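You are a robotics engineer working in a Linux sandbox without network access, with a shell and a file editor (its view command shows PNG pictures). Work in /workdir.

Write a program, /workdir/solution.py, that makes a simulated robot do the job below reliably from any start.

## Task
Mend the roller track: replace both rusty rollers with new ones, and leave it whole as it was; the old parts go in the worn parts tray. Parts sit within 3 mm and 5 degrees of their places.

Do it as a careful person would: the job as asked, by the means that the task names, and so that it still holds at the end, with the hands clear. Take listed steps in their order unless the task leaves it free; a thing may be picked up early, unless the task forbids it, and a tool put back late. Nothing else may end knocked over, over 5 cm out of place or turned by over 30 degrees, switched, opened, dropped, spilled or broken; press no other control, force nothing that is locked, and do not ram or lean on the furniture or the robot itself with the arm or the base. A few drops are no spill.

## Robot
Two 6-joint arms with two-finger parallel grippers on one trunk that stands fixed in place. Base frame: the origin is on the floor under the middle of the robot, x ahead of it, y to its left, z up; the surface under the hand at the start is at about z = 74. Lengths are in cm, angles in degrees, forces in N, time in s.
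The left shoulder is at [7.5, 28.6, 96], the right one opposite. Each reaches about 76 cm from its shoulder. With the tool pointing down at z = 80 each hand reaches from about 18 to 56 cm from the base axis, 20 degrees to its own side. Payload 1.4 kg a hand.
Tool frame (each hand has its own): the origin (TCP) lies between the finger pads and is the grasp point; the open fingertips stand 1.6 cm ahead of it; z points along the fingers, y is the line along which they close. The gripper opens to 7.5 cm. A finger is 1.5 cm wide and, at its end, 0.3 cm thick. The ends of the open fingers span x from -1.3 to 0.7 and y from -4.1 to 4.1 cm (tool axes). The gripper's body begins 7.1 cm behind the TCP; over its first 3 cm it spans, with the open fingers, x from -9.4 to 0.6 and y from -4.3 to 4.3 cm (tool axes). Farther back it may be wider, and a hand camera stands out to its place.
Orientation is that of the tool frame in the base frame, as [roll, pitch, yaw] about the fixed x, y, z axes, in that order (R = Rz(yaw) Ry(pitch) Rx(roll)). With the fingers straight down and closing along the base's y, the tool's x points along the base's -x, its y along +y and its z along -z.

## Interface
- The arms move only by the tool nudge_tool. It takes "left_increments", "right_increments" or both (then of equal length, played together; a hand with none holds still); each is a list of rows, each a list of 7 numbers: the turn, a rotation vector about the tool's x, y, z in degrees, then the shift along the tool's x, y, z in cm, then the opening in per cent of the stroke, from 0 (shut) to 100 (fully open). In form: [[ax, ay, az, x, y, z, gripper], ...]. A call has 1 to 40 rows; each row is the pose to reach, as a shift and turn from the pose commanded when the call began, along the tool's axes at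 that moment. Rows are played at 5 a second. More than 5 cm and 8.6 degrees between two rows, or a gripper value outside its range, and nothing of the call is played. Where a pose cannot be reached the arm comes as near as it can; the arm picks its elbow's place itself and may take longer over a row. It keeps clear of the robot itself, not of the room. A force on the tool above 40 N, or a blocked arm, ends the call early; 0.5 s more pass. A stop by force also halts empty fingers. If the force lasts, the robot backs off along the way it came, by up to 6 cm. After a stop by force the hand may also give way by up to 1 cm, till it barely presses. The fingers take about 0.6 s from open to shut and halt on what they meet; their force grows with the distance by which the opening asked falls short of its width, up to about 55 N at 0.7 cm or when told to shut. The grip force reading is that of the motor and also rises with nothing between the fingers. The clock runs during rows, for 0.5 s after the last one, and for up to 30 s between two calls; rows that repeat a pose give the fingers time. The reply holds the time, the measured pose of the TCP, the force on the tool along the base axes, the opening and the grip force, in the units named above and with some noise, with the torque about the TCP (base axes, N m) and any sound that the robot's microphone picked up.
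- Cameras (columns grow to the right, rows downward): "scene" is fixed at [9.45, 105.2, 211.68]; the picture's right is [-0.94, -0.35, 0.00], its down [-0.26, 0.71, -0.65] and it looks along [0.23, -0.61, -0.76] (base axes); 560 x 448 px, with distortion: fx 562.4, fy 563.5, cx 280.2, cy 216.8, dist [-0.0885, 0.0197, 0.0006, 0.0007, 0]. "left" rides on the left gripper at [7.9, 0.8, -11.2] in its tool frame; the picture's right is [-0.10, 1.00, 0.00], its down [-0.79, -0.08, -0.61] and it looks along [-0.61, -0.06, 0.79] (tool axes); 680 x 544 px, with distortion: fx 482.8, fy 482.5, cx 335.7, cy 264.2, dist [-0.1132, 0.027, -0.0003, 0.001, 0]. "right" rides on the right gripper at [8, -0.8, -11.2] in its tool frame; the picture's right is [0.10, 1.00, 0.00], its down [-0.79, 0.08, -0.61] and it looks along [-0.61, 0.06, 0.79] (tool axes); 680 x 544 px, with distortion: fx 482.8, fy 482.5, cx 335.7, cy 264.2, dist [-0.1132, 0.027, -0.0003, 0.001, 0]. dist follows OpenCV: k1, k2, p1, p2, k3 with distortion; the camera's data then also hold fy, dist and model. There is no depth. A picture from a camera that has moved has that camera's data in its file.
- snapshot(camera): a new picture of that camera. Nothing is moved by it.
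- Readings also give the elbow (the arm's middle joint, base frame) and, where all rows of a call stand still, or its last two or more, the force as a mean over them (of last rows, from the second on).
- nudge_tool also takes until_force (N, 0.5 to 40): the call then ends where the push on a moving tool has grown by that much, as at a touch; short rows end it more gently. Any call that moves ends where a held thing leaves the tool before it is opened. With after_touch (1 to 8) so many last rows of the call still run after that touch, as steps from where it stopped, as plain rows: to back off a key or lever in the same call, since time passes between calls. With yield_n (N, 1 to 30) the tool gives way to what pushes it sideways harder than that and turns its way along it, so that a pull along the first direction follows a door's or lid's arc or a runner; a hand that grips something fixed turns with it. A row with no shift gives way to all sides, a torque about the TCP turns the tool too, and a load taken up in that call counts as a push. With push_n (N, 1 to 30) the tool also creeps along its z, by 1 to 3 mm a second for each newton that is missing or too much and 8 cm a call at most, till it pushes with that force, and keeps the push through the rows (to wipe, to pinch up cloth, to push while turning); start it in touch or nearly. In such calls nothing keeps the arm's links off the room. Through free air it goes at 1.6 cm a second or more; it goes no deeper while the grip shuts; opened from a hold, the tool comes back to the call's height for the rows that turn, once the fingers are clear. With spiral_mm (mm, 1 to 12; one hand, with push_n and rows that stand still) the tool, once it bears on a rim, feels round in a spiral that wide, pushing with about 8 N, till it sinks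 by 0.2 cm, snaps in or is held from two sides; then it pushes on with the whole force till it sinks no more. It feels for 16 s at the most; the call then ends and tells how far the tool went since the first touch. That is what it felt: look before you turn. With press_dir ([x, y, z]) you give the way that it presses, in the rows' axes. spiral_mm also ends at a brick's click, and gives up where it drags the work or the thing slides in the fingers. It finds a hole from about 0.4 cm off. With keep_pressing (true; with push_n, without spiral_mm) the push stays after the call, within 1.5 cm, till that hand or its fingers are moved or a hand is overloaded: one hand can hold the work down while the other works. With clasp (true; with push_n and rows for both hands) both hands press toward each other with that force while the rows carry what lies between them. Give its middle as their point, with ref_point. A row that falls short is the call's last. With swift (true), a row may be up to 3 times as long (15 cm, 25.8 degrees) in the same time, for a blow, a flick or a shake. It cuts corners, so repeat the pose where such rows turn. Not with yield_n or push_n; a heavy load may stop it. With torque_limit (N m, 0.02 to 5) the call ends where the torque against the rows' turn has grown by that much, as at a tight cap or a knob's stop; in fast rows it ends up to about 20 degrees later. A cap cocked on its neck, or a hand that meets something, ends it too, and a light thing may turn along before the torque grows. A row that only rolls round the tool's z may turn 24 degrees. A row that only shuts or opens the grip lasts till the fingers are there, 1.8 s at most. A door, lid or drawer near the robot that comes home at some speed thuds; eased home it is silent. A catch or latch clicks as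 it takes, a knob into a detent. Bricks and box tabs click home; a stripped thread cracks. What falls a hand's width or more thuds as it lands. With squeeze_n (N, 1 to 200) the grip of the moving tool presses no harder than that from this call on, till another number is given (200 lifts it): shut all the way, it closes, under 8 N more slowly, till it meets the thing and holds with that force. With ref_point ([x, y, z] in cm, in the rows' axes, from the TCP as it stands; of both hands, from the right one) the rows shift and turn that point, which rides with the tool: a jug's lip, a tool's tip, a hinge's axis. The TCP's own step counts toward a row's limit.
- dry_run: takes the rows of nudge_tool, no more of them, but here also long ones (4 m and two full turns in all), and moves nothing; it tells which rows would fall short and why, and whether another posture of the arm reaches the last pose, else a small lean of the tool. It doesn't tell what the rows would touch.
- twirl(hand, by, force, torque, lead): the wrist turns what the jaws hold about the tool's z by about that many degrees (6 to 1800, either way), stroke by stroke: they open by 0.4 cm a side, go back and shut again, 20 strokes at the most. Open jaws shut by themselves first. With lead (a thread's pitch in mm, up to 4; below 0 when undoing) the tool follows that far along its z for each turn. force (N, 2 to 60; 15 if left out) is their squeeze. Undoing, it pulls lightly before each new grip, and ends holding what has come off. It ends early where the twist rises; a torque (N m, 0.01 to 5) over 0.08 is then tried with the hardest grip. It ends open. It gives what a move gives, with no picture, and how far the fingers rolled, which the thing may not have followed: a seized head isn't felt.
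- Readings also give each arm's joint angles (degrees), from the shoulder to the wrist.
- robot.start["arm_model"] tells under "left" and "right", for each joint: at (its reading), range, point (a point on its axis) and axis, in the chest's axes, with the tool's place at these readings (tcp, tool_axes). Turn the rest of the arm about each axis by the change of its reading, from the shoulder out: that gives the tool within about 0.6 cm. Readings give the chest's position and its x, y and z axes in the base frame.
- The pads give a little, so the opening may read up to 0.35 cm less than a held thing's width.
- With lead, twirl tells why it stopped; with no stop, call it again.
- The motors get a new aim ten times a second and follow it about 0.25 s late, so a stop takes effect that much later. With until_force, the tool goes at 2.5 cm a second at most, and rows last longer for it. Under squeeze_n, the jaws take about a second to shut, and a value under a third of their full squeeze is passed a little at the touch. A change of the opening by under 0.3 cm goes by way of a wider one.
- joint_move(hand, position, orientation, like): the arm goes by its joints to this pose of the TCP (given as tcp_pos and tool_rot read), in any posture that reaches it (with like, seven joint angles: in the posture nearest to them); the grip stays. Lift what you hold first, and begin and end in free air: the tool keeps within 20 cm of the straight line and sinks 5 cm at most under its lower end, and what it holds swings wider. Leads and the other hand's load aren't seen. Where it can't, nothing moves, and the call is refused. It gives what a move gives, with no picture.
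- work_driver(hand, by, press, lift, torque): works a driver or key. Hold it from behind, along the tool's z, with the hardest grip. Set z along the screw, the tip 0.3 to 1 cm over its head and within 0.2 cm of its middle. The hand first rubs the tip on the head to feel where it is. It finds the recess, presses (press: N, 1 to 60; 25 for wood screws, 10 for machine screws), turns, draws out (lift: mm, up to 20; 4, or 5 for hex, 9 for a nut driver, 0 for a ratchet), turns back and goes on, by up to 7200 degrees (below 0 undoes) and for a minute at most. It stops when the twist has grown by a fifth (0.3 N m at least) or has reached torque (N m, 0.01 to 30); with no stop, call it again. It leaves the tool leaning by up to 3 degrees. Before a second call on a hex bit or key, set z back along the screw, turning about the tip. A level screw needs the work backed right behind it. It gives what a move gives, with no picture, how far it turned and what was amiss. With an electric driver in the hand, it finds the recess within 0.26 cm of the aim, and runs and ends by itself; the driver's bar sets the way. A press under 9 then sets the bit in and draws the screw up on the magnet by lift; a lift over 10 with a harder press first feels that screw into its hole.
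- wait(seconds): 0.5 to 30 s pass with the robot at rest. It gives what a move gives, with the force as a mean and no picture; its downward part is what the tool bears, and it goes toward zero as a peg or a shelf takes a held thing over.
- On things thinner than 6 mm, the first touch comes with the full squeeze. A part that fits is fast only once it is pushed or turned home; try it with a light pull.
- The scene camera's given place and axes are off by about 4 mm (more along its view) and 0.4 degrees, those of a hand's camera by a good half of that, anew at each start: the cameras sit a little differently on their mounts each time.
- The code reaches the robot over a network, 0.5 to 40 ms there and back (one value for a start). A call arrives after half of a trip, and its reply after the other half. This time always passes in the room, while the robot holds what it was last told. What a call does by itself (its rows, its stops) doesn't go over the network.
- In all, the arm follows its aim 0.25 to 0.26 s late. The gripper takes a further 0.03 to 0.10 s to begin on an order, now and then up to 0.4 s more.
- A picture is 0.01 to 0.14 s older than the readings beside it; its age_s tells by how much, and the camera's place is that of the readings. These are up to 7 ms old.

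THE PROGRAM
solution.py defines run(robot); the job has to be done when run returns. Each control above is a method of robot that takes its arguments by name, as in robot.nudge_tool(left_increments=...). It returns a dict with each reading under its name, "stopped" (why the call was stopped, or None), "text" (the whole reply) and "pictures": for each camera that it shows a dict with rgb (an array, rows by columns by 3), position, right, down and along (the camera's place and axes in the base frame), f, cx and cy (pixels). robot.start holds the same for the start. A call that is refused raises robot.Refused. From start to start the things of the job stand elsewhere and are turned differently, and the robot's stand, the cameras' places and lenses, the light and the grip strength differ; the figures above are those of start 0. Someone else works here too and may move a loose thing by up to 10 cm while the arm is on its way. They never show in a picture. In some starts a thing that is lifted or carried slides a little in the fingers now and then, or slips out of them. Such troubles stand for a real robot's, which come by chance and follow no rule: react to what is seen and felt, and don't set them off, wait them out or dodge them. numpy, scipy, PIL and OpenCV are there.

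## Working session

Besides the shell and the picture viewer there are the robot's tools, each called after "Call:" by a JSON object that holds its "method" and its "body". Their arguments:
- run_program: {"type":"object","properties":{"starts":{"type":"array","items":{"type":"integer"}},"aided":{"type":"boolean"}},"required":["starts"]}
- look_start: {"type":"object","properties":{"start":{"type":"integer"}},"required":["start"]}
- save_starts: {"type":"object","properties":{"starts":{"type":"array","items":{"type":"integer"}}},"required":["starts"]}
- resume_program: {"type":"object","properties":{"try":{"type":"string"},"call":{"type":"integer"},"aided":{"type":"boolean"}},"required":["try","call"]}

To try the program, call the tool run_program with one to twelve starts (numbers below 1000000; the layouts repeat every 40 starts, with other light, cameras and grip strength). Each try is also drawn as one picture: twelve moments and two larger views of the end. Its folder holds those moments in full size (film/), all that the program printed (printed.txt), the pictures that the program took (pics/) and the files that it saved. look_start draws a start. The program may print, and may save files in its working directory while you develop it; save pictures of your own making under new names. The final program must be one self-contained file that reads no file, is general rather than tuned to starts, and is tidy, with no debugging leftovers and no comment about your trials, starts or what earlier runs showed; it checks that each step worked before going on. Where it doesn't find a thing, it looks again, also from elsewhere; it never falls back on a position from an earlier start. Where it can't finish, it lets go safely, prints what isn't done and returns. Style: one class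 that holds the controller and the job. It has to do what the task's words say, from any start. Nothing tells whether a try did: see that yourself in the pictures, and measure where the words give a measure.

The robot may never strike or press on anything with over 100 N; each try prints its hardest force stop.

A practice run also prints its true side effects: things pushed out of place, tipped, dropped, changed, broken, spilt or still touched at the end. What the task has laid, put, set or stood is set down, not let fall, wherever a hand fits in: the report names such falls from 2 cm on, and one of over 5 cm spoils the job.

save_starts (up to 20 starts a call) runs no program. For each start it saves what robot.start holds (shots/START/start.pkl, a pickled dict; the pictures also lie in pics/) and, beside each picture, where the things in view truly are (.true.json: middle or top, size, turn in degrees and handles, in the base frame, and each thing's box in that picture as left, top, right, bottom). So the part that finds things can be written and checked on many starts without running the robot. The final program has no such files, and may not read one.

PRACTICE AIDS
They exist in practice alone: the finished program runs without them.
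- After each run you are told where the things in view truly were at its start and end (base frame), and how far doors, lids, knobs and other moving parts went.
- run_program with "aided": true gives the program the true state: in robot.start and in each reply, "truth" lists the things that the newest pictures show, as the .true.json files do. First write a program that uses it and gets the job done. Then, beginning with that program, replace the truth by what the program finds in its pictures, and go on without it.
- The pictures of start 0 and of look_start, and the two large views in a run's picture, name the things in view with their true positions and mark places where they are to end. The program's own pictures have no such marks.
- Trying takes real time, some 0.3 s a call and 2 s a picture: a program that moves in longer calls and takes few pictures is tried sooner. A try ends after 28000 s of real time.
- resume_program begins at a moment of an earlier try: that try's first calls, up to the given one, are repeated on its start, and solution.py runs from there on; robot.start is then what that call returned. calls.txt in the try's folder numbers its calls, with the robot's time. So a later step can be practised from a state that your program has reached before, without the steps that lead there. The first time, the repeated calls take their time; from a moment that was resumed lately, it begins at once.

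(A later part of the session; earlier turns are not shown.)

View /workdir/tmp/a.png

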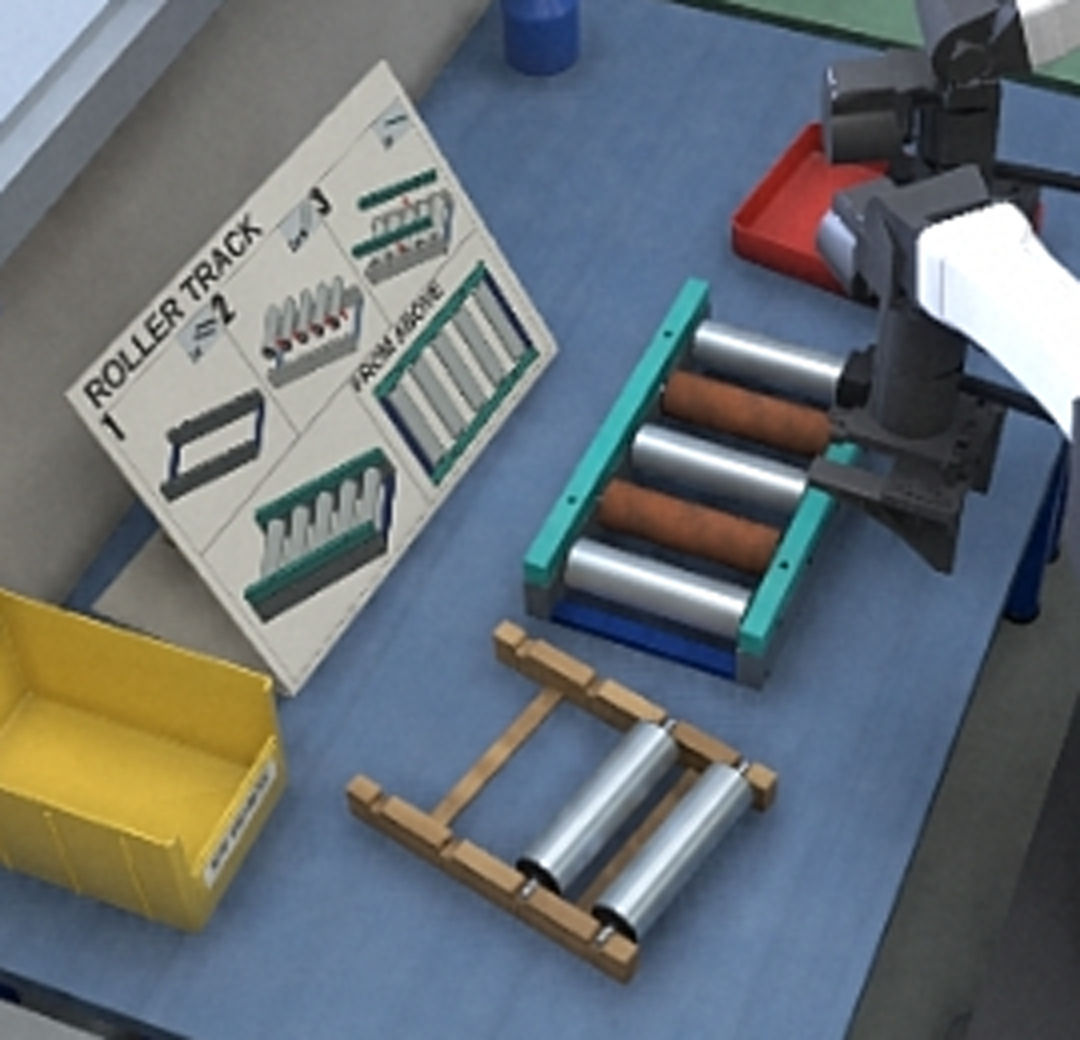

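View /workdir/tmp/b.png

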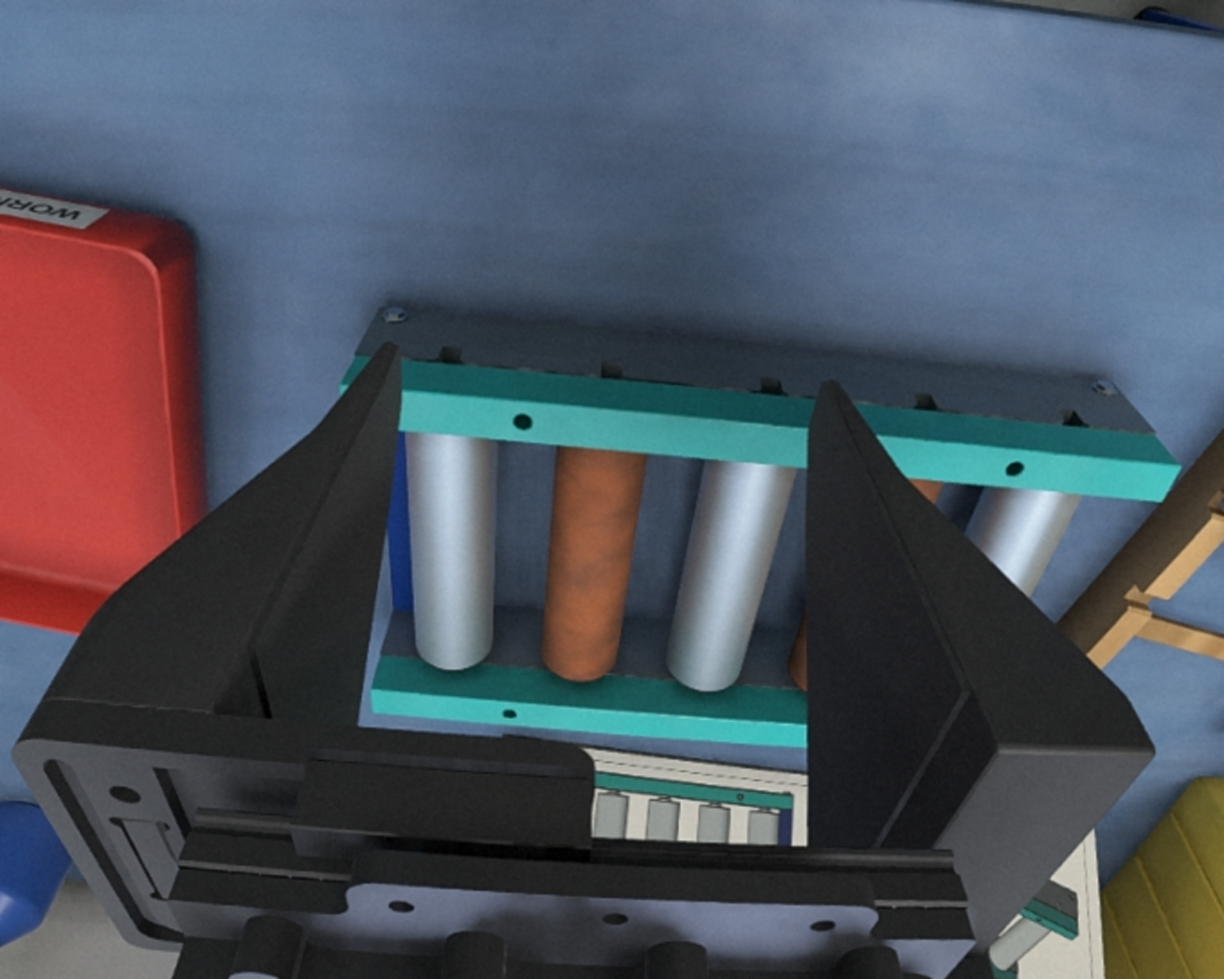

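View /workdir/tmp/c.png

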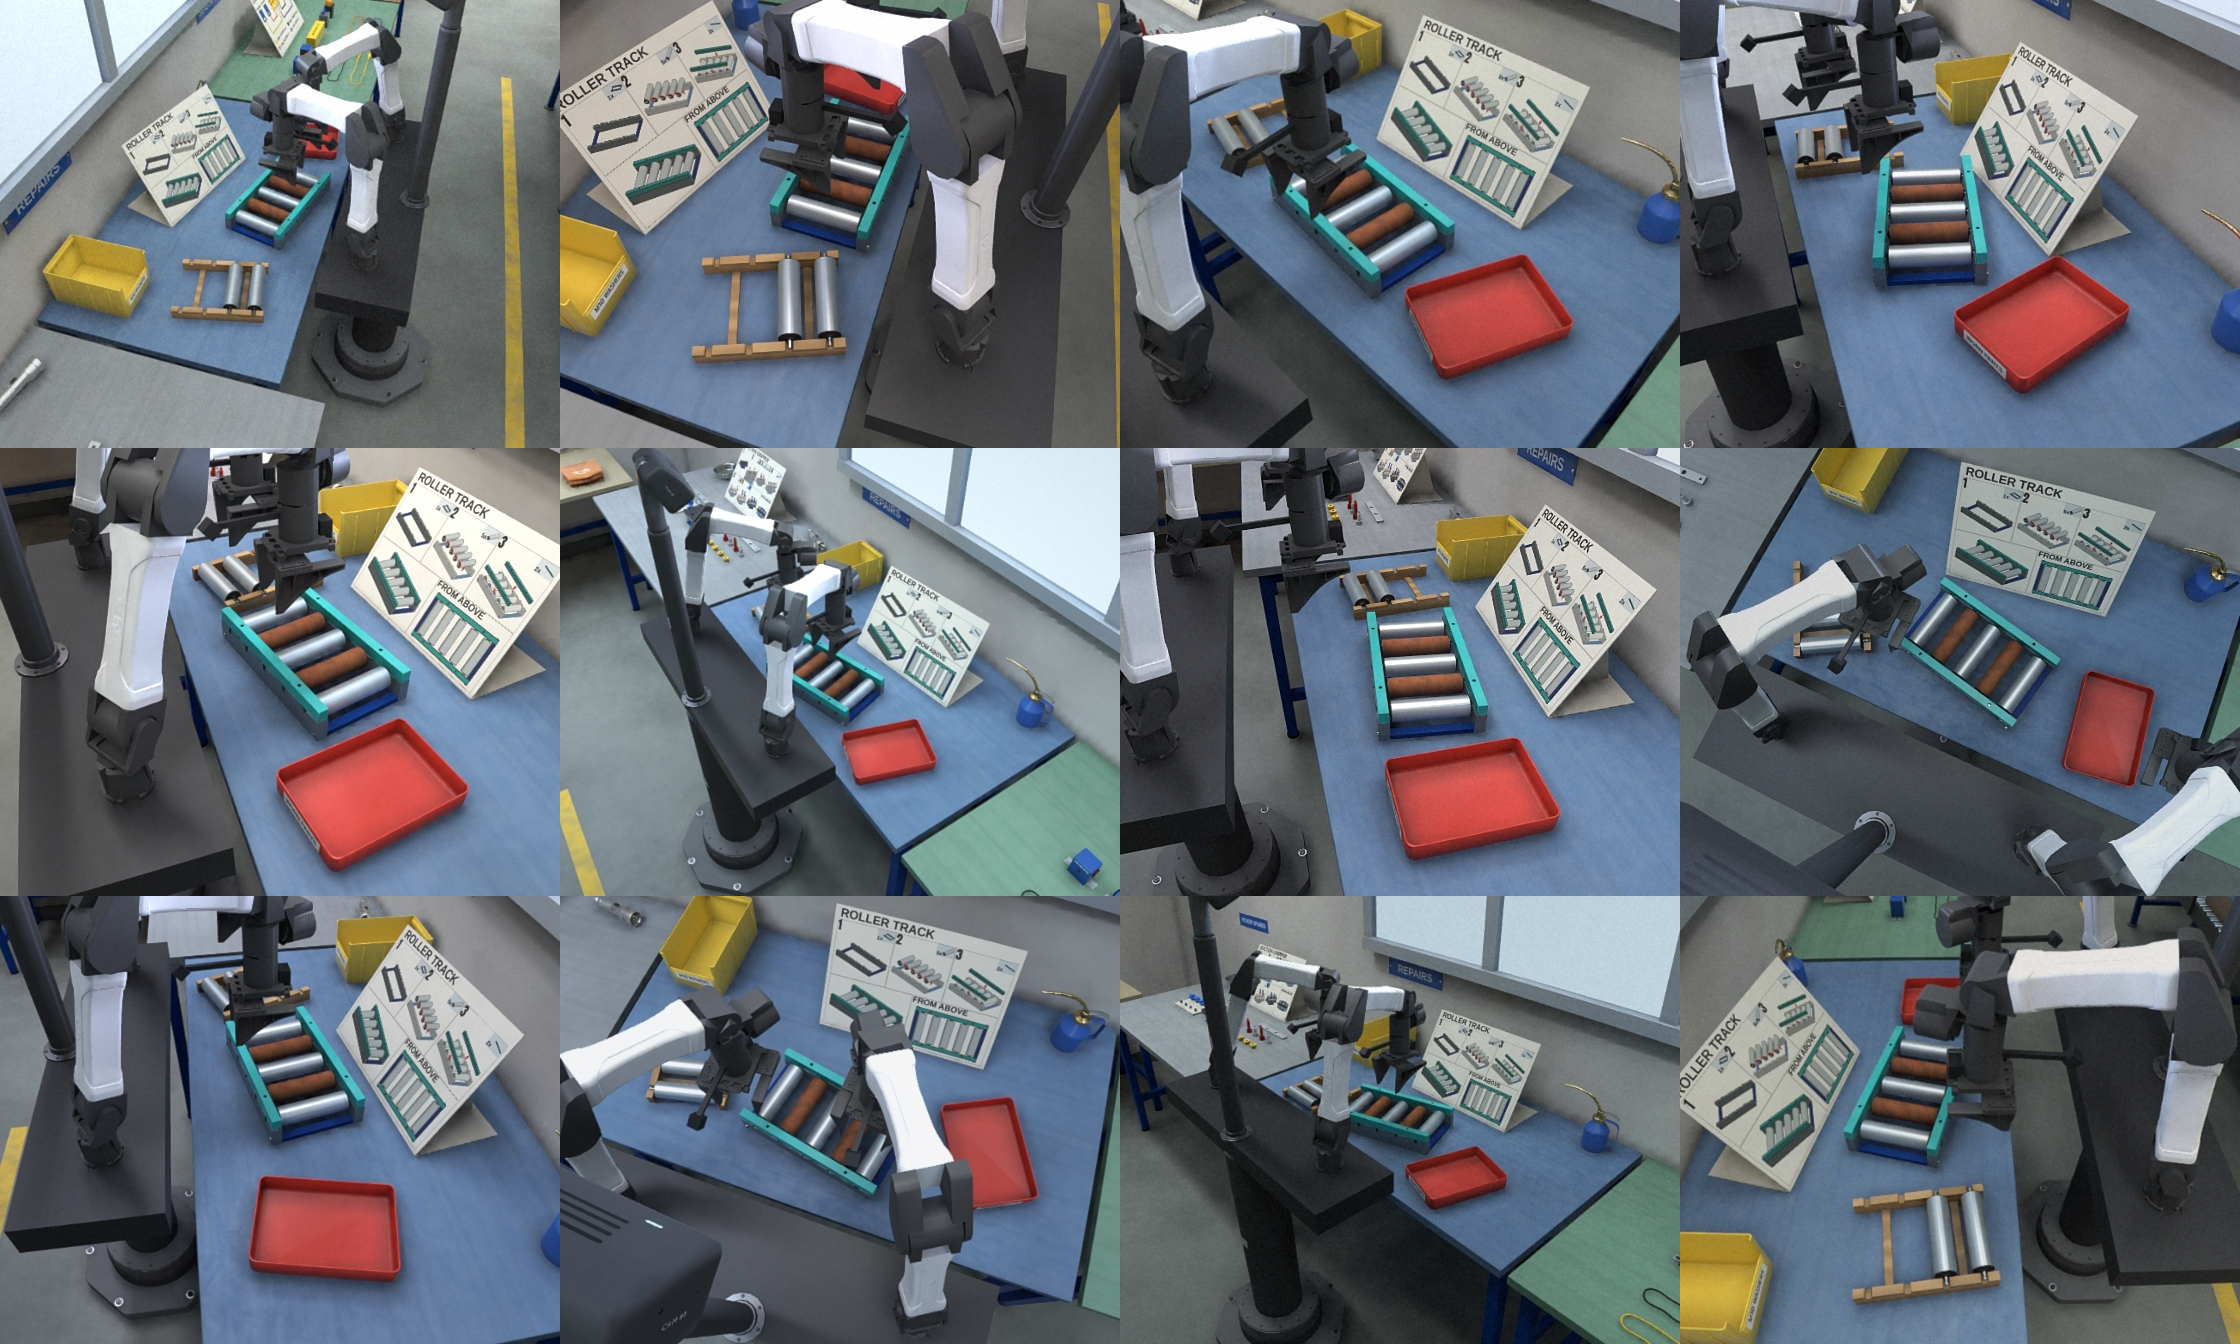

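```bash
cd /workdir && python3 -c "
import pickle,cv2,numpy as np
def L(i,c): return pickle.load(open(f'shots/{i}/start.pkl','rb'))['pictures'][c]['rgb']
a=cv2.resize(L(2,'scene')[0:240,0:240],None,fx=4,fy=4,interpolation=cv2.INTER_LANCZOS4)
b=cv2.resize(L(5,'scene')[10:250,320:560],None,fx=4,fy=4,interpolation=cv2.INTER_LANCZOS4)
cv2.imwrite('tmp/a.png',np.hstack([a,b])[:,:,::-1])
ims=[cv2.resize(L(i,c),None,fx=.7,fy=.7,interpolation=cv2.INTER_AREA) for i in range(1,9) for c in ['right','left']]
cv2.imwrite('tmp/c.png',np.vstack([np.hstack(ims[i*4:i*4+4]) for i in range(4)])[:,:,::-1])
for i in range(40):
    s=pickle.load(open(f'shots/{i}/start.pkl','rb'))
    p=s['pictures']
    print(i,s['left_tcp_pos'],s['left_tool_rot'],s['right_tcp_pos'],s['right_tool_rot'],s['chest position'],s['arm_model']['left']['point'][1],p['scene']['position'],p['scene']['f'],p['left']['f'],p['right']['f'],p['left']['rgb'].shape)
"
```

```text
0 [26.51, 6.86, 99.38] [180.0, 0.5, 179.9] [29.62, -15.54, 97.26] [179.5, 0.2, 180.0] [-0.01, -0.01, 95.98] [7.46, 28.63, 0.0] [  9.45 105.2  211.68] 562.4 482.8 482.8 (544, 680, 3)
1 [28.19, 17.7, 102.28] [-179.7, -0.2, -180.0] [26.27, -7.02, 97.35] [179.5, -0.1, -179.8] [-0.01, 0.0, 95.99] [7.82, 29.16, 0.0] [ -0.24 134.1  198.25] 562.4 482.8 482.8 (544, 680, 3)
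2 [30.71, 12.64, 97.31] [-179.5, -0.2, 179.8] [29.84, -14.91, 97.27] [179.6, 0.0, -180.0] [0.0, 0.01, 95.99] [7.72, 28.98, 0.0] [ 13.84  63.24 152.19] 493.3 482.8 482.8 (544, 680, 3)
3 [28.8, 42.3, 97.11] [179.3, -0.1, -179.9] [32.49, -22.29, 97.29] [179.6, 0.0, 179.9] [-0.01, 0.01, 96.01] [7.83, 30.81, 0.0] [ -1.1  -77.18 153.43] 562.4 482.8 482.8 (544, 680, 3)
4 [26.99, 3.61, 97.31] [179.4, 0.0, 179.8] [30.88, -24.47, 97.26] [179.5, 0.0, -180.0] [0.0, 0.0, 96.0] [7.38, 28.55, 0.0] [  17.64 -105.03  142.31] 562.4 482.8 482.8 (544, 680, 3)
5 [31.21, 12.35, 97.28] [179.8, 0.4, -179.9] [31.93, -10.01, 97.34] [-179.9, 0.5, -179.8] [-0.01, 0.01, 96.0] [7.71, 28.97, 0.0] [ 10.38 -77.08 141.91] 539.8 482.8 482.8 (544, 680, 3)
6 [30.75, 12.71, 97.28] [-179.8, -0.3, 179.8] [29.8, -15.02, 99.53] [179.6, 0.1, 179.9] [-0.0, 0.01, 96.01] [7.72, 28.98, 0.0] [ -33.15 -119.86  203.96] 562.4 482.8 482.8 (544, 680, 3)
7 [27.73, 43.65, 96.97] [179.6, -0.5, 180.0] [29.78, -15.0, 100.27] [179.6, -0.1, -180.0] [0.0, 0.0, 96.0] [7.78, 30.91, 0.0] [ 27.74 -87.67 139.73] 493.9 482.8 482.8 (544, 680, 3)
8 [30.08, 14.61, 97.28] [179.8, 0.4, 179.9] [26.63, -45.47, 100.49] [-179.4, -0.1, 179.6] [-0.0, -0.01, 96.01] [7.76, 29.04, 0.0] [ 15.74 -10.54 186.52] 466.9 482.8 482.8 (544, 680, 3)
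9 [30.07, 14.34, 102.31] [-179.4, 0.1, -180.0] [30.55, -13.2, 97.3] [179.5, 0.0, -179.9] [-0.0, -0.01, 96.0] [7.75, 29.04, 0.0] [ 27.55 -87.74 150.82] 503.8 482.8 482.8 (544, 680, 3)
10 [30.36, 13.54, 97.32] [-179.6, -0.2, 179.7] [31.63, -10.34, 97.32] [179.4, 0.0, -179.8] [-0.01, -0.01, 96.0] [7.74, 29.01, 0.0] [  1.61 -18.24 184.47] 509.9 482.8 482.8 (544, 680, 3)
11 [27.27, 2.55, 97.38] [-179.7, 0.6, 179.8] [32.56, -22.34, 97.3] [179.6, 0.3, -179.9] [-0.01, 0.0, 95.99] [7.36, 28.53, 0.0] [ -60.41 -128.25  172.04] 562.4 482.8 482.8 (544, 680, 3)
12 [33.7, 19.99, 97.17] [-179.9, -1.1, -180.0] [31.68, -10.59, 97.31] [-179.9, 0.2, -179.9] [0.02, -0.0, 95.99] [7.91, 29.41, 0.0] [ 39.96  68.81 155.03] 457.1 482.8 482.8 (544, 680, 3)
13 [32.02, 9.15, 97.36] [180.0, 0.0, 179.8] [30.36, -13.65, 97.29] [179.5, 0.1, -179.9] [0.0, 0.0, 96.0] [7.65, 28.87, 0.0] [  0.73 -76.7  144.69] 484.0 482.8 482.8 (544, 680, 3)
14 [29.45, 15.89, 97.3] [179.9, 0.5, 180.0] [31.63, -9.64, 97.34] [-180.0, -0.8, -179.6] [0.0, 0.01, 96.0] [7.78, 29.09, 0.0] [ 34.34  71.12 158.56] 438.6 482.8 482.8 (544, 680, 3)
15 [26.84, 4.42, 97.31] [179.4, -0.1, 179.7] [31.9, -28.0, 97.28] [179.6, 0.2, -180.0] [0.01, 0.01, 96.0] [7.4, 28.57, 0.0] [ 19.38  35.43 169.95] 455.6 482.8 482.8 (544, 680, 3)
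16 [26.57, 5.97, 99.62] [-179.4, 0.0, 179.7] [31.63, -23.64, 99.64] [179.4, 0.5, -180.0] [-0.01, -0.01, 96.02] [7.44, 28.62, 0.0] [ 23.3   87.27 171.36] 562.4 482.8 482.8 (544, 680, 3)
17 [30.47, 13.43, 97.3] [-179.7, 0.1, 179.9] [30.88, -12.45, 97.31] [179.5, 0.0, 180.0] [-0.01, 0.02, 96.01] [7.73, 29.0, 0.0] [ -33.09 -145.39  175.64] 562.4 482.8 482.8 (544, 680, 3)
18 [30.06, 14.6, 97.26] [179.8, 0.3, 179.8] [30.6, -13.21, 97.32] [179.4, 0.2, -179.8] [0.0, -0.0, 96.0] [7.75, 29.04, 0.0] [-45.6   68.64 228.96] 562.4 482.8 482.8 (544, 680, 3)
19 [30.38, 13.21, 97.3] [179.9, -0.7, 179.9] [30.06, -14.19, 97.25] [179.7, -0.3, -179.8] [0.0, 0.0, 96.01] [7.73, 28.99, 0.0] [ 33.98  54.12 160.96] 445.4 482.8 482.8 (544, 680, 3)
20 [26.42, 6.43, 97.37] [-179.3, -0.1, 179.8] [35.57, -21.86, 97.31] [179.8, -0.6, 180.0] [0.0, -0.01, 95.99] [7.45, 28.63, 0.0] [-59.78 105.66 184.37] 562.4 482.8 482.8 (544, 680, 3)
21 [30.71, 12.91, 97.33] [-179.5, 0.1, 179.9] [29.22, -16.14, 101.84] [179.5, 0.1, 179.9] [-0.01, -0.01, 96.01] [7.73, 28.99, 0.0] [ 14.88 -75.53 160.4 ] 557.6 482.8 482.8 (544, 680, 3)
22 [27.31, 1.86, 97.33] [-179.9, 0.5, 179.9] [30.56, -24.76, 97.24] [179.6, -0.2, 180.0] [-0.01, 0.0, 96.0] [7.34, 28.52, 0.0] [ 32.61  39.34 172.97] 468.7 482.8 482.8 (544, 680, 3)
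23 [30.1, 14.72, 100.49] [179.7, 0.4, 179.9] [31.33, -11.43, 97.29] [-179.7, 0.0, -179.7] [0.01, 0.02, 96.01] [7.76, 29.04, 0.0] [ -8.76 139.37 195.89] 562.4 482.8 482.8 (544, 680, 3)
24 [31.29, 11.42, 97.36] [-179.6, 0.1, 179.8] [30.39, -13.14, 101.18] [179.9, -0.5, -179.6] [-0.0, -0.0, 95.99] [7.7, 28.94, 0.0] [ 42.72 -86.41 141.26] 438.5 482.8 482.8 (544, 680, 3)
25 [27.55, 44.7, 97.09] [179.5, -0.3, -179.8] [33.63, -20.65, 97.3] [179.5, 0.2, 180.0] [0.01, 0.0, 96.0] [7.75, 30.97, 0.0] [ 25.03  71.79 201.03] 562.4 482.8 482.8 (544, 680, 3)
26 [30.59, 13.02, 97.31] [-179.5, -0.1, 179.7] [29.25, -15.97, 100.25] [179.6, 0.1, -179.9] [0.0, 0.0, 96.01] [7.73, 28.99, 0.0] [ -9.81 107.35 208.51] 562.4 482.8 482.8 (544, 680, 3)
27 [27.13, 3.5, 97.37] [-179.9, 0.5, 179.8] [32.09, -22.87, 97.28] [179.7, 0.0, -180.0] [0.0, 0.0, 96.01] [7.38, 28.55, 0.0] [ 31.34  49.17 163.13] 462.5 482.8 482.8 (544, 680, 3)
28 [26.91, 5.36, 97.32] [-179.8, 0.6, 179.8] [32.22, -22.74, 97.29] [179.5, 0.1, 179.9] [-0.01, -0.0, 95.99] [7.43, 28.6, 0.0] [ 32.4   64.82 147.44] 458.6 482.8 482.8 (544, 680, 3)
29 [25.98, 7.91, 102.1] [-179.5, -0.2, 179.8] [23.2, -49.41, 97.02] [-179.3, 0.0, 179.9] [0.01, 0.02, 95.98] [7.49, 28.66, 0.0] [ 25.38 -74.06 162.28] 453.4 482.8 482.8 (544, 680, 3)
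30 [27.23, 2.49, 97.39] [-180.0, 0.4, 179.7] [32.54, -22.27, 97.29] [179.6, 0.1, -180.0] [-0.01, 0.02, 96.0] [7.36, 28.53, 0.0] [ -0.67 -91.33 143.62] 485.1 482.8 482.8 (544, 680, 3)
31 [31.68, 10.17, 97.34] [-179.5, 0.0, 179.8] [32.76, -21.91, 97.25] [179.8, -0.2, -180.0] [-0.01, -0.02, 96.0] [7.67, 28.9, 0.0] [ 27.91  68.6  144.11] 487.3 482.8 482.8 (544, 680, 3)
32 [26.21, 7.44, 101.57] [-179.9, -0.1, 179.9] [32.58, -22.14, 97.26] [179.6, -0.1, -179.9] [-0.0, -0.0, 95.99] [7.47, 28.65, 0.0] [ -85.42 -172.51  198.64] 562.4 482.8 482.8 (544, 680, 3)
33 [31.15, 11.2, 97.22] [179.7, -0.8, 179.8] [30.29, -13.69, 97.3] [179.6, -0.1, -179.7] [0.0, -0.01, 96.01] [7.69, 28.93, 0.0] [ -6.03 -75.23 142.62] 457.9 482.8 482.8 (544, 680, 3)
34 [26.94, 3.9, 97.39] [179.5, 0.0, 179.7] [32.16, -22.73, 100.95] [179.6, 0.0, 180.0] [0.01, 0.0, 96.01] [7.39, 28.56, 0.0] [ 22.36  10.89 183.63] 456.6 482.8 482.8 (544, 680, 3)
35 [33.58, 20.97, 97.27] [179.6, 0.3, -180.0] [27.5, -44.35, 96.93] [-179.4, 0.0, 179.8] [-0.0, -0.0, 96.01] [7.92, 29.45, 0.0] [-18.97 -43.67 161.02] 562.4 482.8 482.8 (544, 680, 3)
36 [33.78, 20.56, 97.25] [179.5, 0.1, -180.0] [26.77, -4.87, 97.35] [179.5, -0.1, -179.9] [-0.01, -0.01, 95.99] [7.92, 29.43, 0.0] [ 17.62 108.82 165.35] 562.4 482.8 482.8 (544, 680, 3)
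37 [29.28, 16.06, 97.39] [179.4, 0.1, 179.8] [26.38, -45.76, 101.25] [-179.3, -0.1, 180.0] [-0.01, -0.01, 96.0] [7.78, 29.09, 0.0] [ 44.85 -73.55 162.32] 411.9 482.8 482.8 (544, 680, 3)
38 [34.88, 23.53, 99.96] [179.7, 0.4, -179.9] [27.07, -3.95, 97.31] [179.9, 0.4, -179.8] [-0.02, -0.0, 96.01] [7.96, 29.61, 0.0] [-12.76 -98.53 171.69] 562.4 482.8 482.8 (544, 680, 3)
39 [26.78, 5.73, 97.34] [179.9, 0.4, 179.8] [30.41, -25.08, 97.24] [179.5, 0.2, -180.0] [-0.01, 0.0, 96.0] [7.43, 28.6, 0.0] [ 40.22  65.99 147.58] 434.5 482.8 482.8 (544, 680, 3)
```

View /workdir/tmp/a.png

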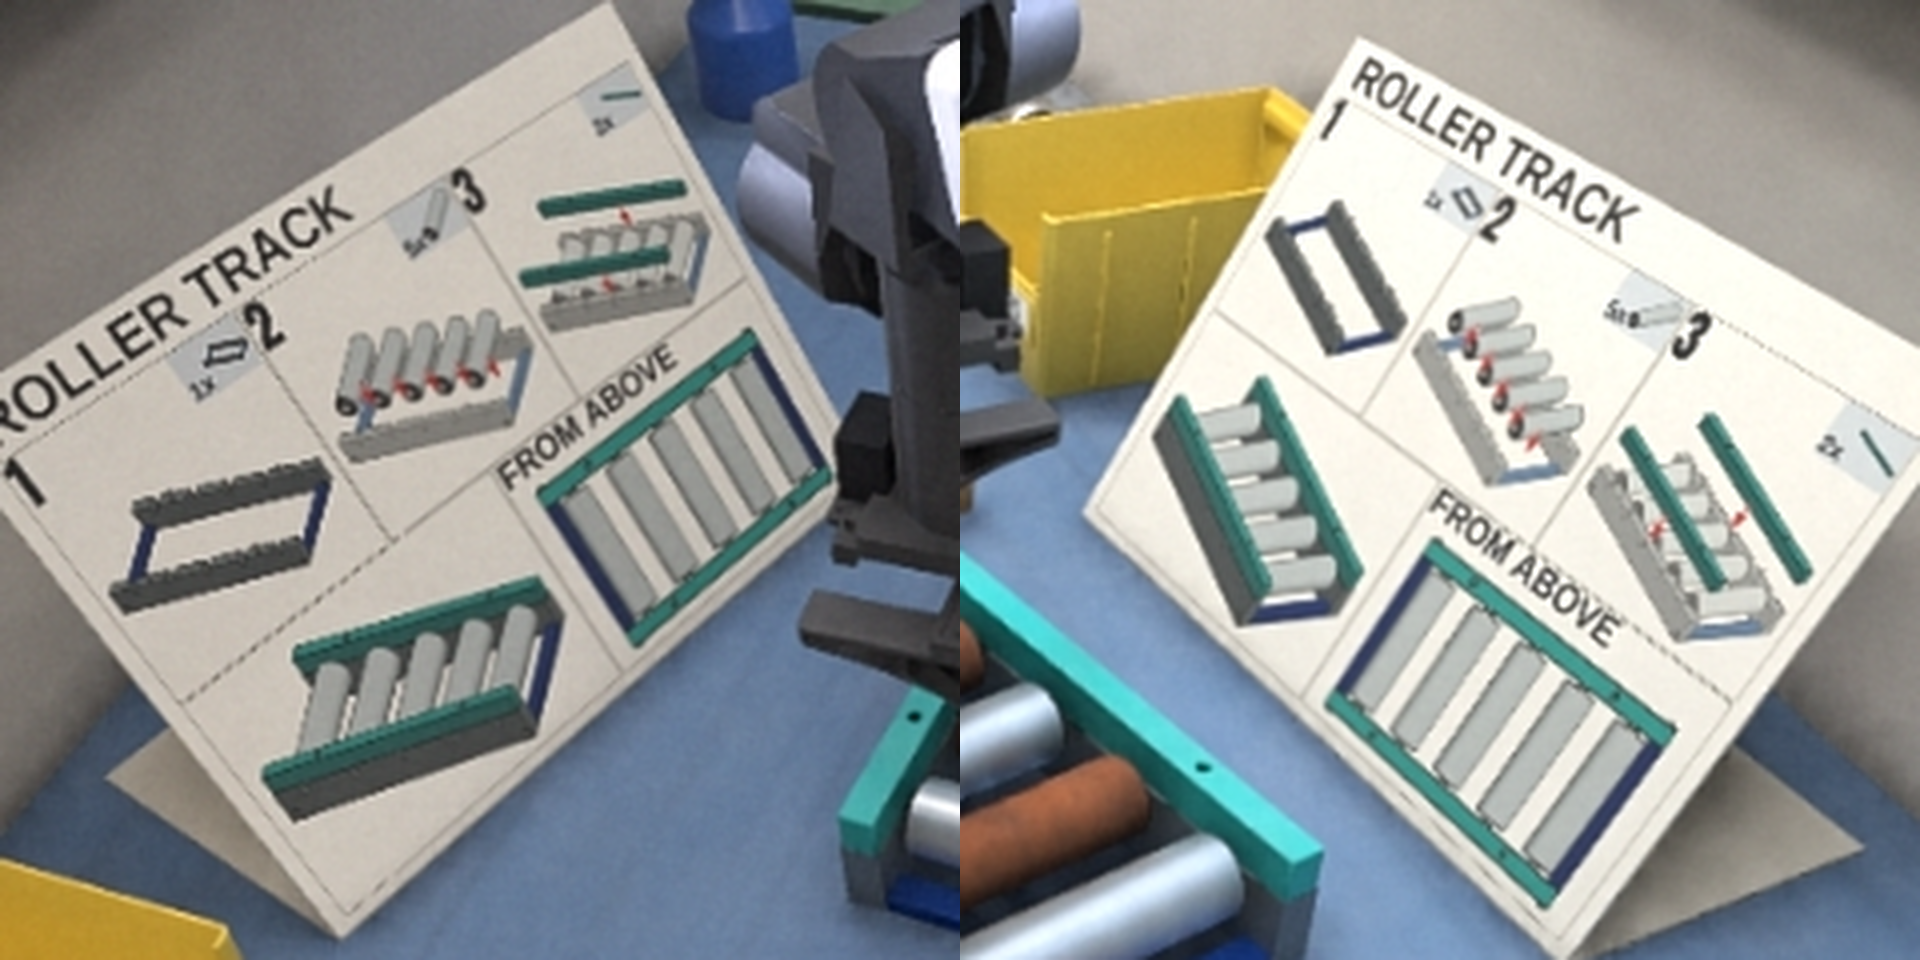

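View /workdir/tmp/c.png

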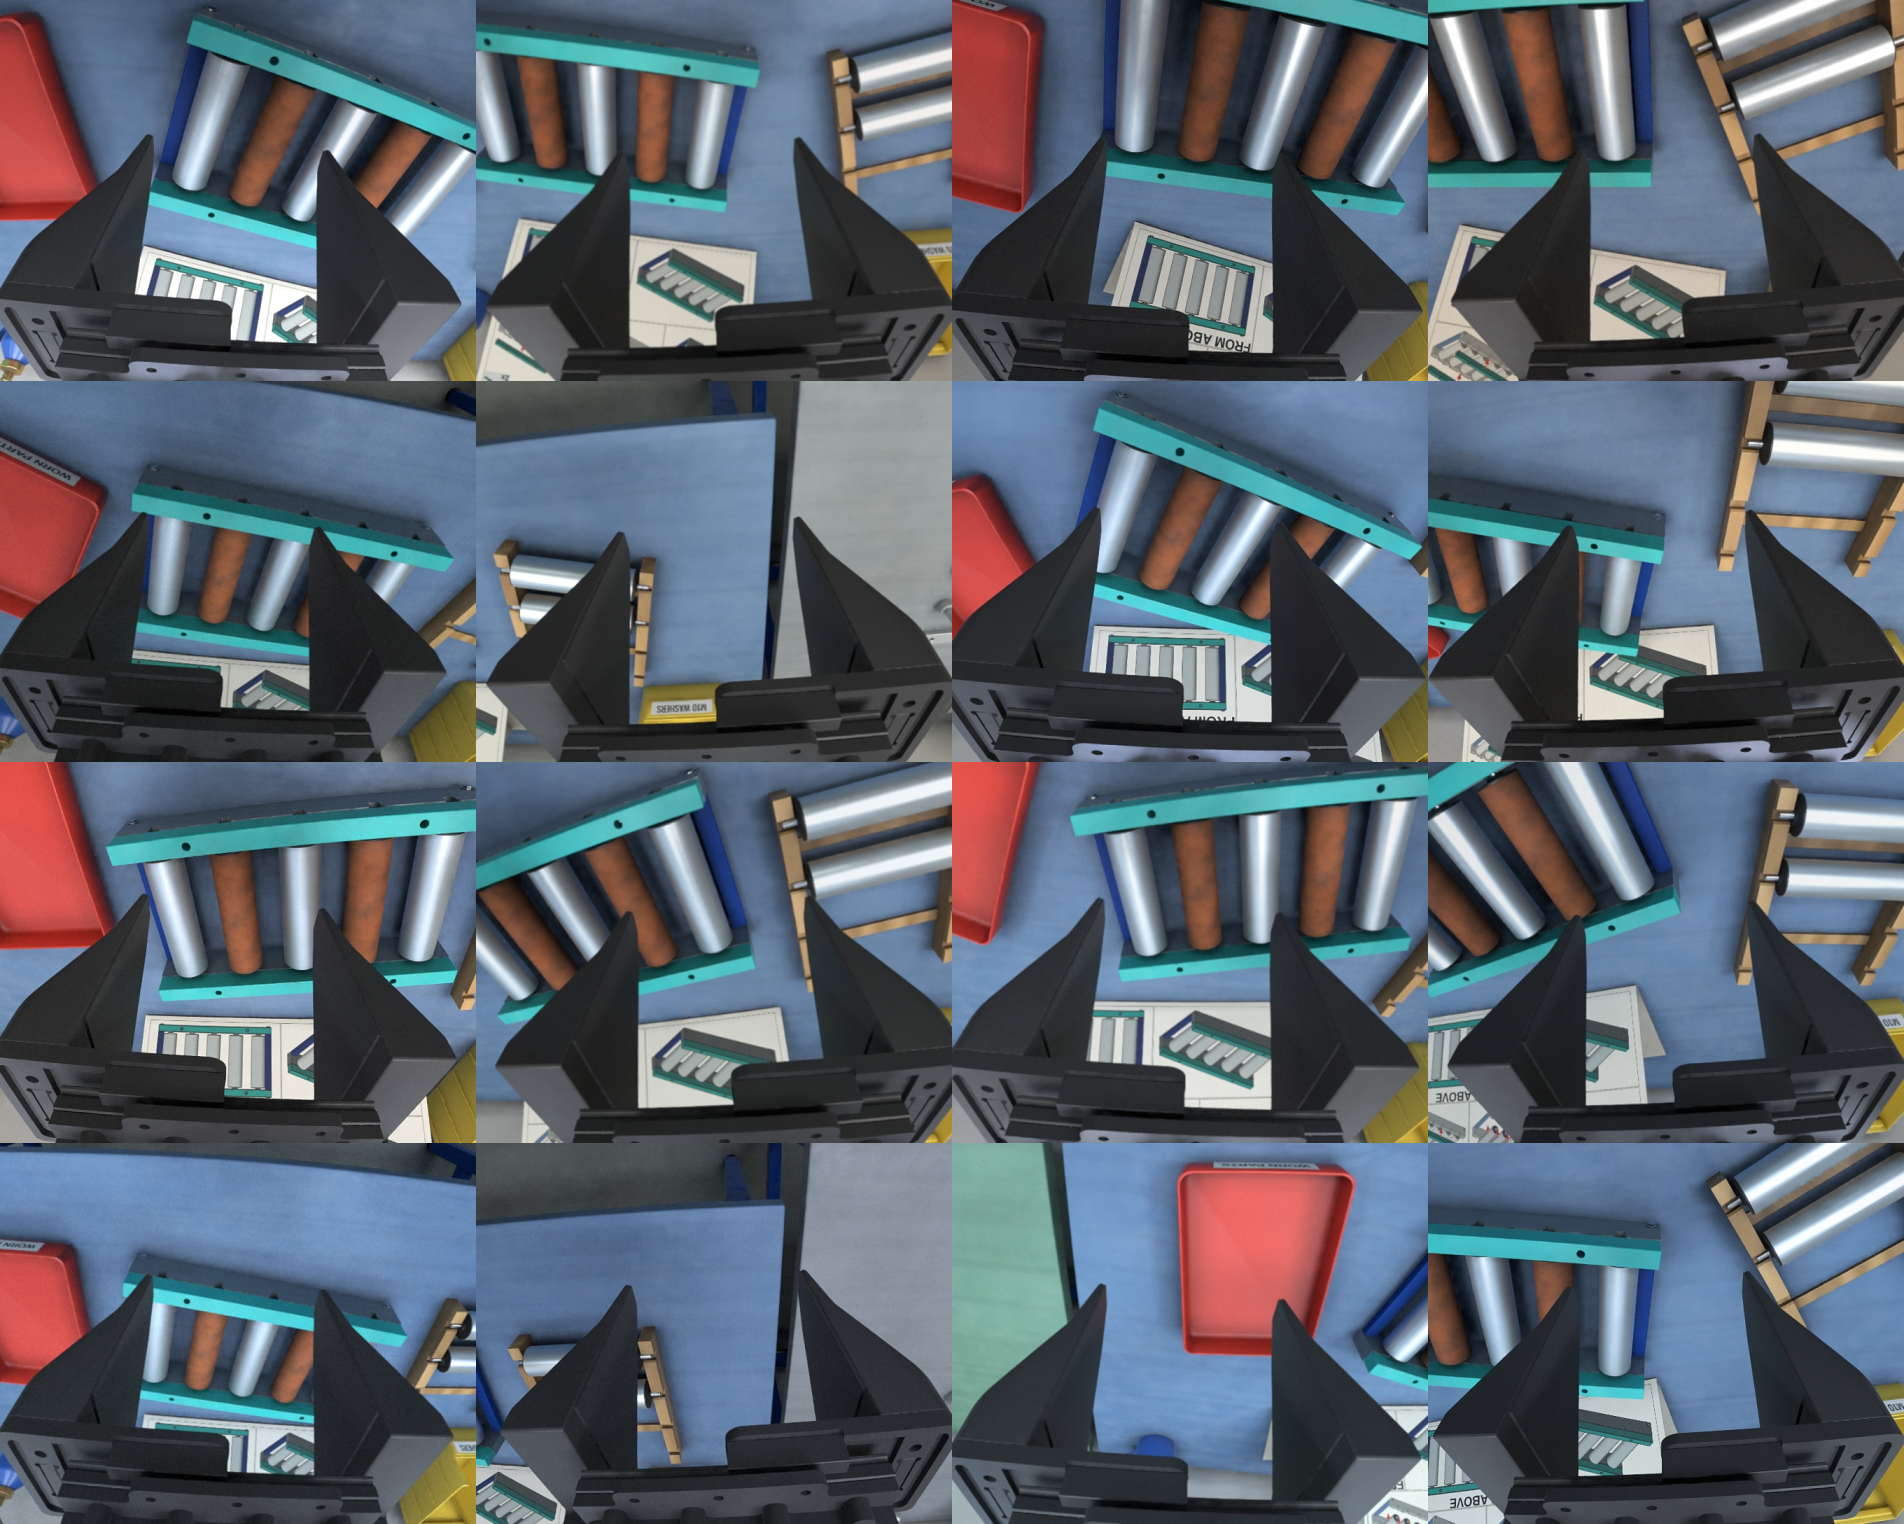

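```bash
mkdir -p /workdir/dev && cd /workdir/dev && cat > common.py <<'E'
import pickle, json, numpy as np
from scipy.spatial.transform import Rotation as Rot
def start(i): return pickle.load(open(f'/workdir/shots/{i}/start.pkl','rb'))
def truth(i):
    th={}
    for c in ['scene','left','right']:
        for t in json.load(open(f'/workdir/shots/{i}/pics/000_{c}.true.json'))['things']:
            if 'centre' in t: th[(t['name'],tuple(t['centre']))]=t
    return list(th.values())
def one(th,name): 
    l=[t for t in th if t['name']==name]
    return l[0] if l else None
def rot(axis,deg):
    return Rot.from_rotvec(np.array(axis,float)*np.radians(deg)).as_matrix()
class Kin:
    def __init__(s,m,chest=(0,0,96)):
        k=[i for i in range(7) if np.linalg.norm(m['axis'][i])>.5]
        s.k=k
        s.at=np.array(m['at'])[k]; s.rng=np.array(m['range'])[k]
        s.pt=np.array(m['point'])[k]+chest; s.ax=np.array(m['axis'])[k]; s.ax/=np.linalg.norm(s.ax,axis=1)[:,None]
        s.tcp=np.array(m['tcp'])+chest; s.R=np.array(m['tool_axes']).T
    def fk(s,q,full=False):
        R=np.eye(3);t=np.zeros(3);P=[];A=[]
        for i in range(6):
            P.append(R@s.pt[i]+t);A.append(R@s.ax[i])
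            a=s.ax[i];th=np.radians(q[i]-s.at[i]);K=np.array([[0,-a[2],a[1]],[a[2],0,-a[0]],[-a[1],a[0],0]])
            r=np.eye(3)+np.sin(th)*K+(1-np.cos(th))*K@K
            t=R@(s.pt[i]-r@s.pt[i])+t;R=R@r
        if full: return R@s.tcp+t,R@s.R,np.array(P),np.array(A)
        return R@s.tcp+t,R@s.R
    def ik(s,p,R,q=None,margin=2,n=60):
        q=s.at.copy() if q is None else q.copy()
        for it in range(n):
            p0,R0,P,A=s.fk(q,True)
            e=np.r_[p-p0,20*Rot.from_matrix(R@R0.T).as_rotvec()]
            if np.linalg.norm(e)<.01:break
            J=np.vstack([np.cross(A,p0-P).T,20*A.T])
            dq=np.degrees(np.linalg.solve(J.T@J+1.0*np.eye(6),J.T@e))
            dq*=min(1,20/np.abs(dq).max())
            q=np.clip(q+dq,s.rng[:,0]+margin,s.rng[:,1]-margin)
        return q,np.linalg.norm(e)
E
cat > reach.py <<'E'
from common import *
s=start(0)
K={h:Kin(s['arm_model'][h]) for h in('left','right')}
k=K['right']
for q in ([0,90,2,0,90,0],[0,0,90,0,90,0],[0,0,90,88,90,0],[0,60,30,80,90,0]):
    p,R,P,A=k.fk(np.array(q,float),True);print(q,p.round(2),R[:,2].round(2));print(P.round(2))
for i in range(40):
    th=truth(i);f=one(th,'track frame');c=np.array(f['centre']);y=np.radians(f['yaw'])
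    u=np.array([np.cos(y),np.sin(y),0]);n=np.array([-u[1],u[0],0])
    out=[]
    for h,sg in(('right',1),('left',-1)):
      for side in (-1,1):
        p=c+side*n*8.85;p[2]=80.5
        best=None
        for lean in range(0,31,3):
            for pit in range(0,51,10):
                x=u*sg;z=np.array([0,0,-1.]);R=np.c_[x,np.cross(z,x),z]
                R=rot(u,lean)@R@rot([0,1,0],-pit)
                q,e=K[h].ik(p,R)
                if e<.1 and q[2]>15: best=(lean,pit,int(q[2]),int(q[5]));break
            if best:break
        out.append(best)
    print(i,c[:2],f['yaw'],'R near/far',out[0],out[1],'L near/far',out[2],out[3])
E
python3 reach.py
```

```text
[0, 90, 2, 0, 90, 0] [ 82.97 -30.    95.91] [ 1.   -0.   -0.03]
[[  6.   -30.    91.91]
 [  8.   -30.    96.  ]
 [ 34.4  -30.    96.  ]
 [ 59.1  -30.   101.15]
 [ 66.63 -30.   104.83]
 [ 70.02 -30.   100.76]]
[0, 0, 90, 0, 90, 0] [ 56.53 -30.   124.  ] [ 1. -0.  0.]
[[  6.   -30.    91.91]
 [  8.   -30.    96.  ]
 [  8.   -30.   122.4 ]
 [ 32.5  -30.   128.41]
 [ 39.9  -30.   132.35]
 [ 43.43 -30.   128.4 ]]
[0, 0, 90, 88, 90, 0] [ 28.94 -30.   104.23] [ 0.03  0.   -1.  ]
[[  6.   -30.    91.91]
 [  8.   -30.    96.  ]
 [  8.   -30.   122.4 ]
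 [ 32.5  -30.   128.41]
 [ 36.7  -30.   121.15]
 [ 32.88 -30.   117.48]]
[0, 60, 30, 80, 90, 0] [ 55.2  -30.    90.77] [ 0.17  0.   -0.98]
[[  6.   -30.    91.91]
 [  8.   -30.    96.  ]
 [ 30.86 -30.   109.2 ]
 [ 55.37 -30.   115.21]
 [ 60.54 -30.   108.61]
 [ 57.26 -30.   104.44]]
0 [49.2 -9.3] -91.0 R near/far (0, 0, 86, -52) (0, 40, 37, -70) L near/far (0, 10, 32, -40) (12, 50, 31, -52)
1 [37.3  2.5] -104.0 R near/far (0, 0, 75, -17) (0, 10, 50, -37) L near/far (0, 0, 106, -50) (0, 0, 40, -62)
2 [34.  -6.5] -93.0 R near/far (0, 0, 113, -31) (0, 0, 72, -50) L near/far (0, 0, 78, -28) (0, 10, 30, -46)
3 [ 50.5 -14.8] -95.0 R near/far (0, 0, 91, -55) (0, 30, 24, -72) L near/far (0, 30, 46, -43) (30, 50, 30, -58)
4 [ 44.2 -17.9] -107.0 R near/far (0, 0, 107, -41) (0, 0, 53, -57) L near/far (0, 20, 39, -49) (27, 50, 28, -62)
5 [41.8 -3.4] -77.0 R near/far (0, 0, 99, -55) (0, 20, 39, -70) L near/far (0, 0, 60, -22) (0, 20, 41, -41)
6 [36. -6.] -74.0 R near/far (0, 0, 117, -54) (0, 0, 62, -66) L near/far (0, 0, 62, -12) (0, 10, 42, -31)
7 [ 53.4 -11.1] -99.0 R near/far (0, 0, 71, -48) (0, 50, 31, -64) L near/far (0, 30, 48, -53) None
8 [41.  -3.3] -102.0 R near/far (0, 0, 86, -27) (0, 10, 49, -46) L near/far (0, 0, 82, -47) (0, 30, 28, -64)
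9 [42.  -4.4] -79.0 R near/far (0, 0, 100, -54) (0, 10, 28, -67) L near/far (0, 0, 56, -23) (0, 20, 29, -42)
10 [39.6 -0.6] -102.0 R near/far (0, 0, 81, -24) (0, 10, 47, -43) L near/far (0, 0, 92, -47) (0, 20, 39, -64)
11 [ 43.2 -12.9] -71.0 R near/far (0, 0, 116, -75) (0, 0, 50, -80) L near/far (0, 20, 51, -12) (0, 40, 53, -26)
12 [51.3 -1.7] -103.0 R near/far (0, 0, 43, -34) (0, 40, 31, -49) L near/far (0, 0, 56, -59) (18, 50, 25, -75)
13 [51.1 -9.5] -89.0 R near/far (0, 0, 82, -56) (3, 50, 33, -74) L near/far (0, 20, 47, -40) (15, 50, 23, -52)
14 [50.6 -3.5] -93.0 R near/far (0, 0, 65, -45) (0, 50, 34, -60) L near/far (0, 0, 39, -46) (9, 50, 23, -60)
15 [ 51.  -18.6] -81.0 R near/far (0, 0, 101, -77) (6, 10, 23, -83) L near/far (0, 40, 47, -24) (30, 50, 24, -47)
16 [ 35.4 -12.5] -78.0 R near/far (0, 0, 129, -56) (0, 0, 81, -69) L near/far (0, 10, 57, -12) (0, 20, 32, -30)
17 [41.7 -4. ] -103.0 R near/far (0, 0, 86, -28) (0, 10, 48, -46) L near/far (0, 0, 78, -48) (0, 40, 34, -65)
18 [31.3 -5.2] -98.0 R near/far (0, 0, 111, -21) (0, 0, 79, -43) L near/far (0, 0, 90, -30) (0, 0, 23, -47)
19 [50.1 -8.8] -79.0 R near/far (0, 0, 89, -66) (9, 30, 30, -80) L near/far (0, 20, 50, -29) (0, 50, 21, -38)
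20 [40.7 -8.5] -102.0 R near/far (0, 0, 100, -32) (0, 0, 49, -49) L near/far (0, 0, 63, -43) (0, 50, 42, -57)
21 [48.2 -6.5] -114.0 R near/far (0, 0, 66, -25) (0, 20, 43, -43) L near/far (0, 0, 57, -65) (24, 30, 24, -78)
22 [ 51.3 -17.4] -76.0 R near/far (0, 0, 100, -81) (9, 0, 30, -83) L near/far (0, 40, 51, -20) (24, 50, 29, -41)
23 [42.2  0.6] -77.0 R near/far (0, 0, 87, -51) (0, 30, 29, -68) L near/far (0, 0, 74, -25) (0, 10, 24, -44)
24 [51.4 -5.3] -91.0 R near/far (0, 0, 69, -50) (3, 50, 32, -65) L near/far (0, 10, 45, -45) (12, 50, 25, -57)
25 [48.9 -6.9] -94.0 R near/far (0, 0, 79, -46) (0, 30, 22, -63) L near/far (0, 0, 19, -43) (9, 50, 24, -56)
26 [51.  -5.4] -86.0 R near/far (0, 0, 74, -55) (6, 50, 31, -72) L near/far (0, 10, 43, -39) (6, 50, 24, -50)
27 [ 46. -13.] -54.0 R near/far (0, 0, 114, -99) (0, 0, 40, -95) L near/far (0, 30, 52, 1) (0, 30, 30, -14)
28 [50.6 -8.7] -72.0 R near/far (0, 0, 90, -74) (12, 20, 23, -84) L near/far (0, 20, 42, -22) (0, 50, 43, -31)
29 [ 54.6 -13.5] -95.0 R near/far (0, 0, 74, -56) (6, 50, 25, -73) L near/far (0, 30, 18, -47) None
30 [ 35.8 -10.7] -55.0 R near/far (0, 0, 132, -83) (0, 0, 79, -85) L near/far (0, 10, 42, 8) (0, 10, 39, -10)
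31 [51.2 -8.8] -117.0 R near/far (0, 0, 58, -26) (0, 30, 52, -44) L near/far (0, 0, 30, -69) None
32 [ 38.3 -10.2] -74.0 R near/far (0, 0, 121, -62) (0, 0, 65, -72) L near/far (0, 10, 58, -12) (0, 20, 33, -30)
33 [51.3 -7.6] -82.0 R near/far (0, 0, 81, -62) (9, 40, 22, -78) L near/far (0, 20, 52, -34) (6, 50, 24, -44)
34 [ 41.5 -17.8] -121.0 R near/far (0, 0, 106, -24) (0, 0, 69, -44) L near/far (0, 10, 39, -62) (30, 50, 22, -75)
35 [40.  -0.8] -92.0 R near/far (0, 0, 87, -34) (0, 10, 37, -52) L near/far (0, 0, 85, -37) (0, 20, 47, -55)
36 [46.2  6.1] -38.0 R near/far (0, 0, 79, -96) (24, 0, 32, -94) L near/far (0, 0, 45, 3) (0, 0, 17, -16)
37 [41.7 -3.5] -98.0 R near/far (0, 0, 87, -32) (0, 10, 42, -50) L near/far (0, 0, 77, -43) (0, 30, 29, -60)
38 [31.8  2.4] -92.0 R near/far (0, 0, 92, -22) (0, 0, 49, -41) L near/far (0, 0, 108, -29) (0, 0, 67, -48)
39 [ 44.3 -16.6] -93.0 R near/far (0, 0, 111, -55) (0, 0, 49, -66) L near/far (0, 20, 41, -34) (12, 50, 27, -46)
```

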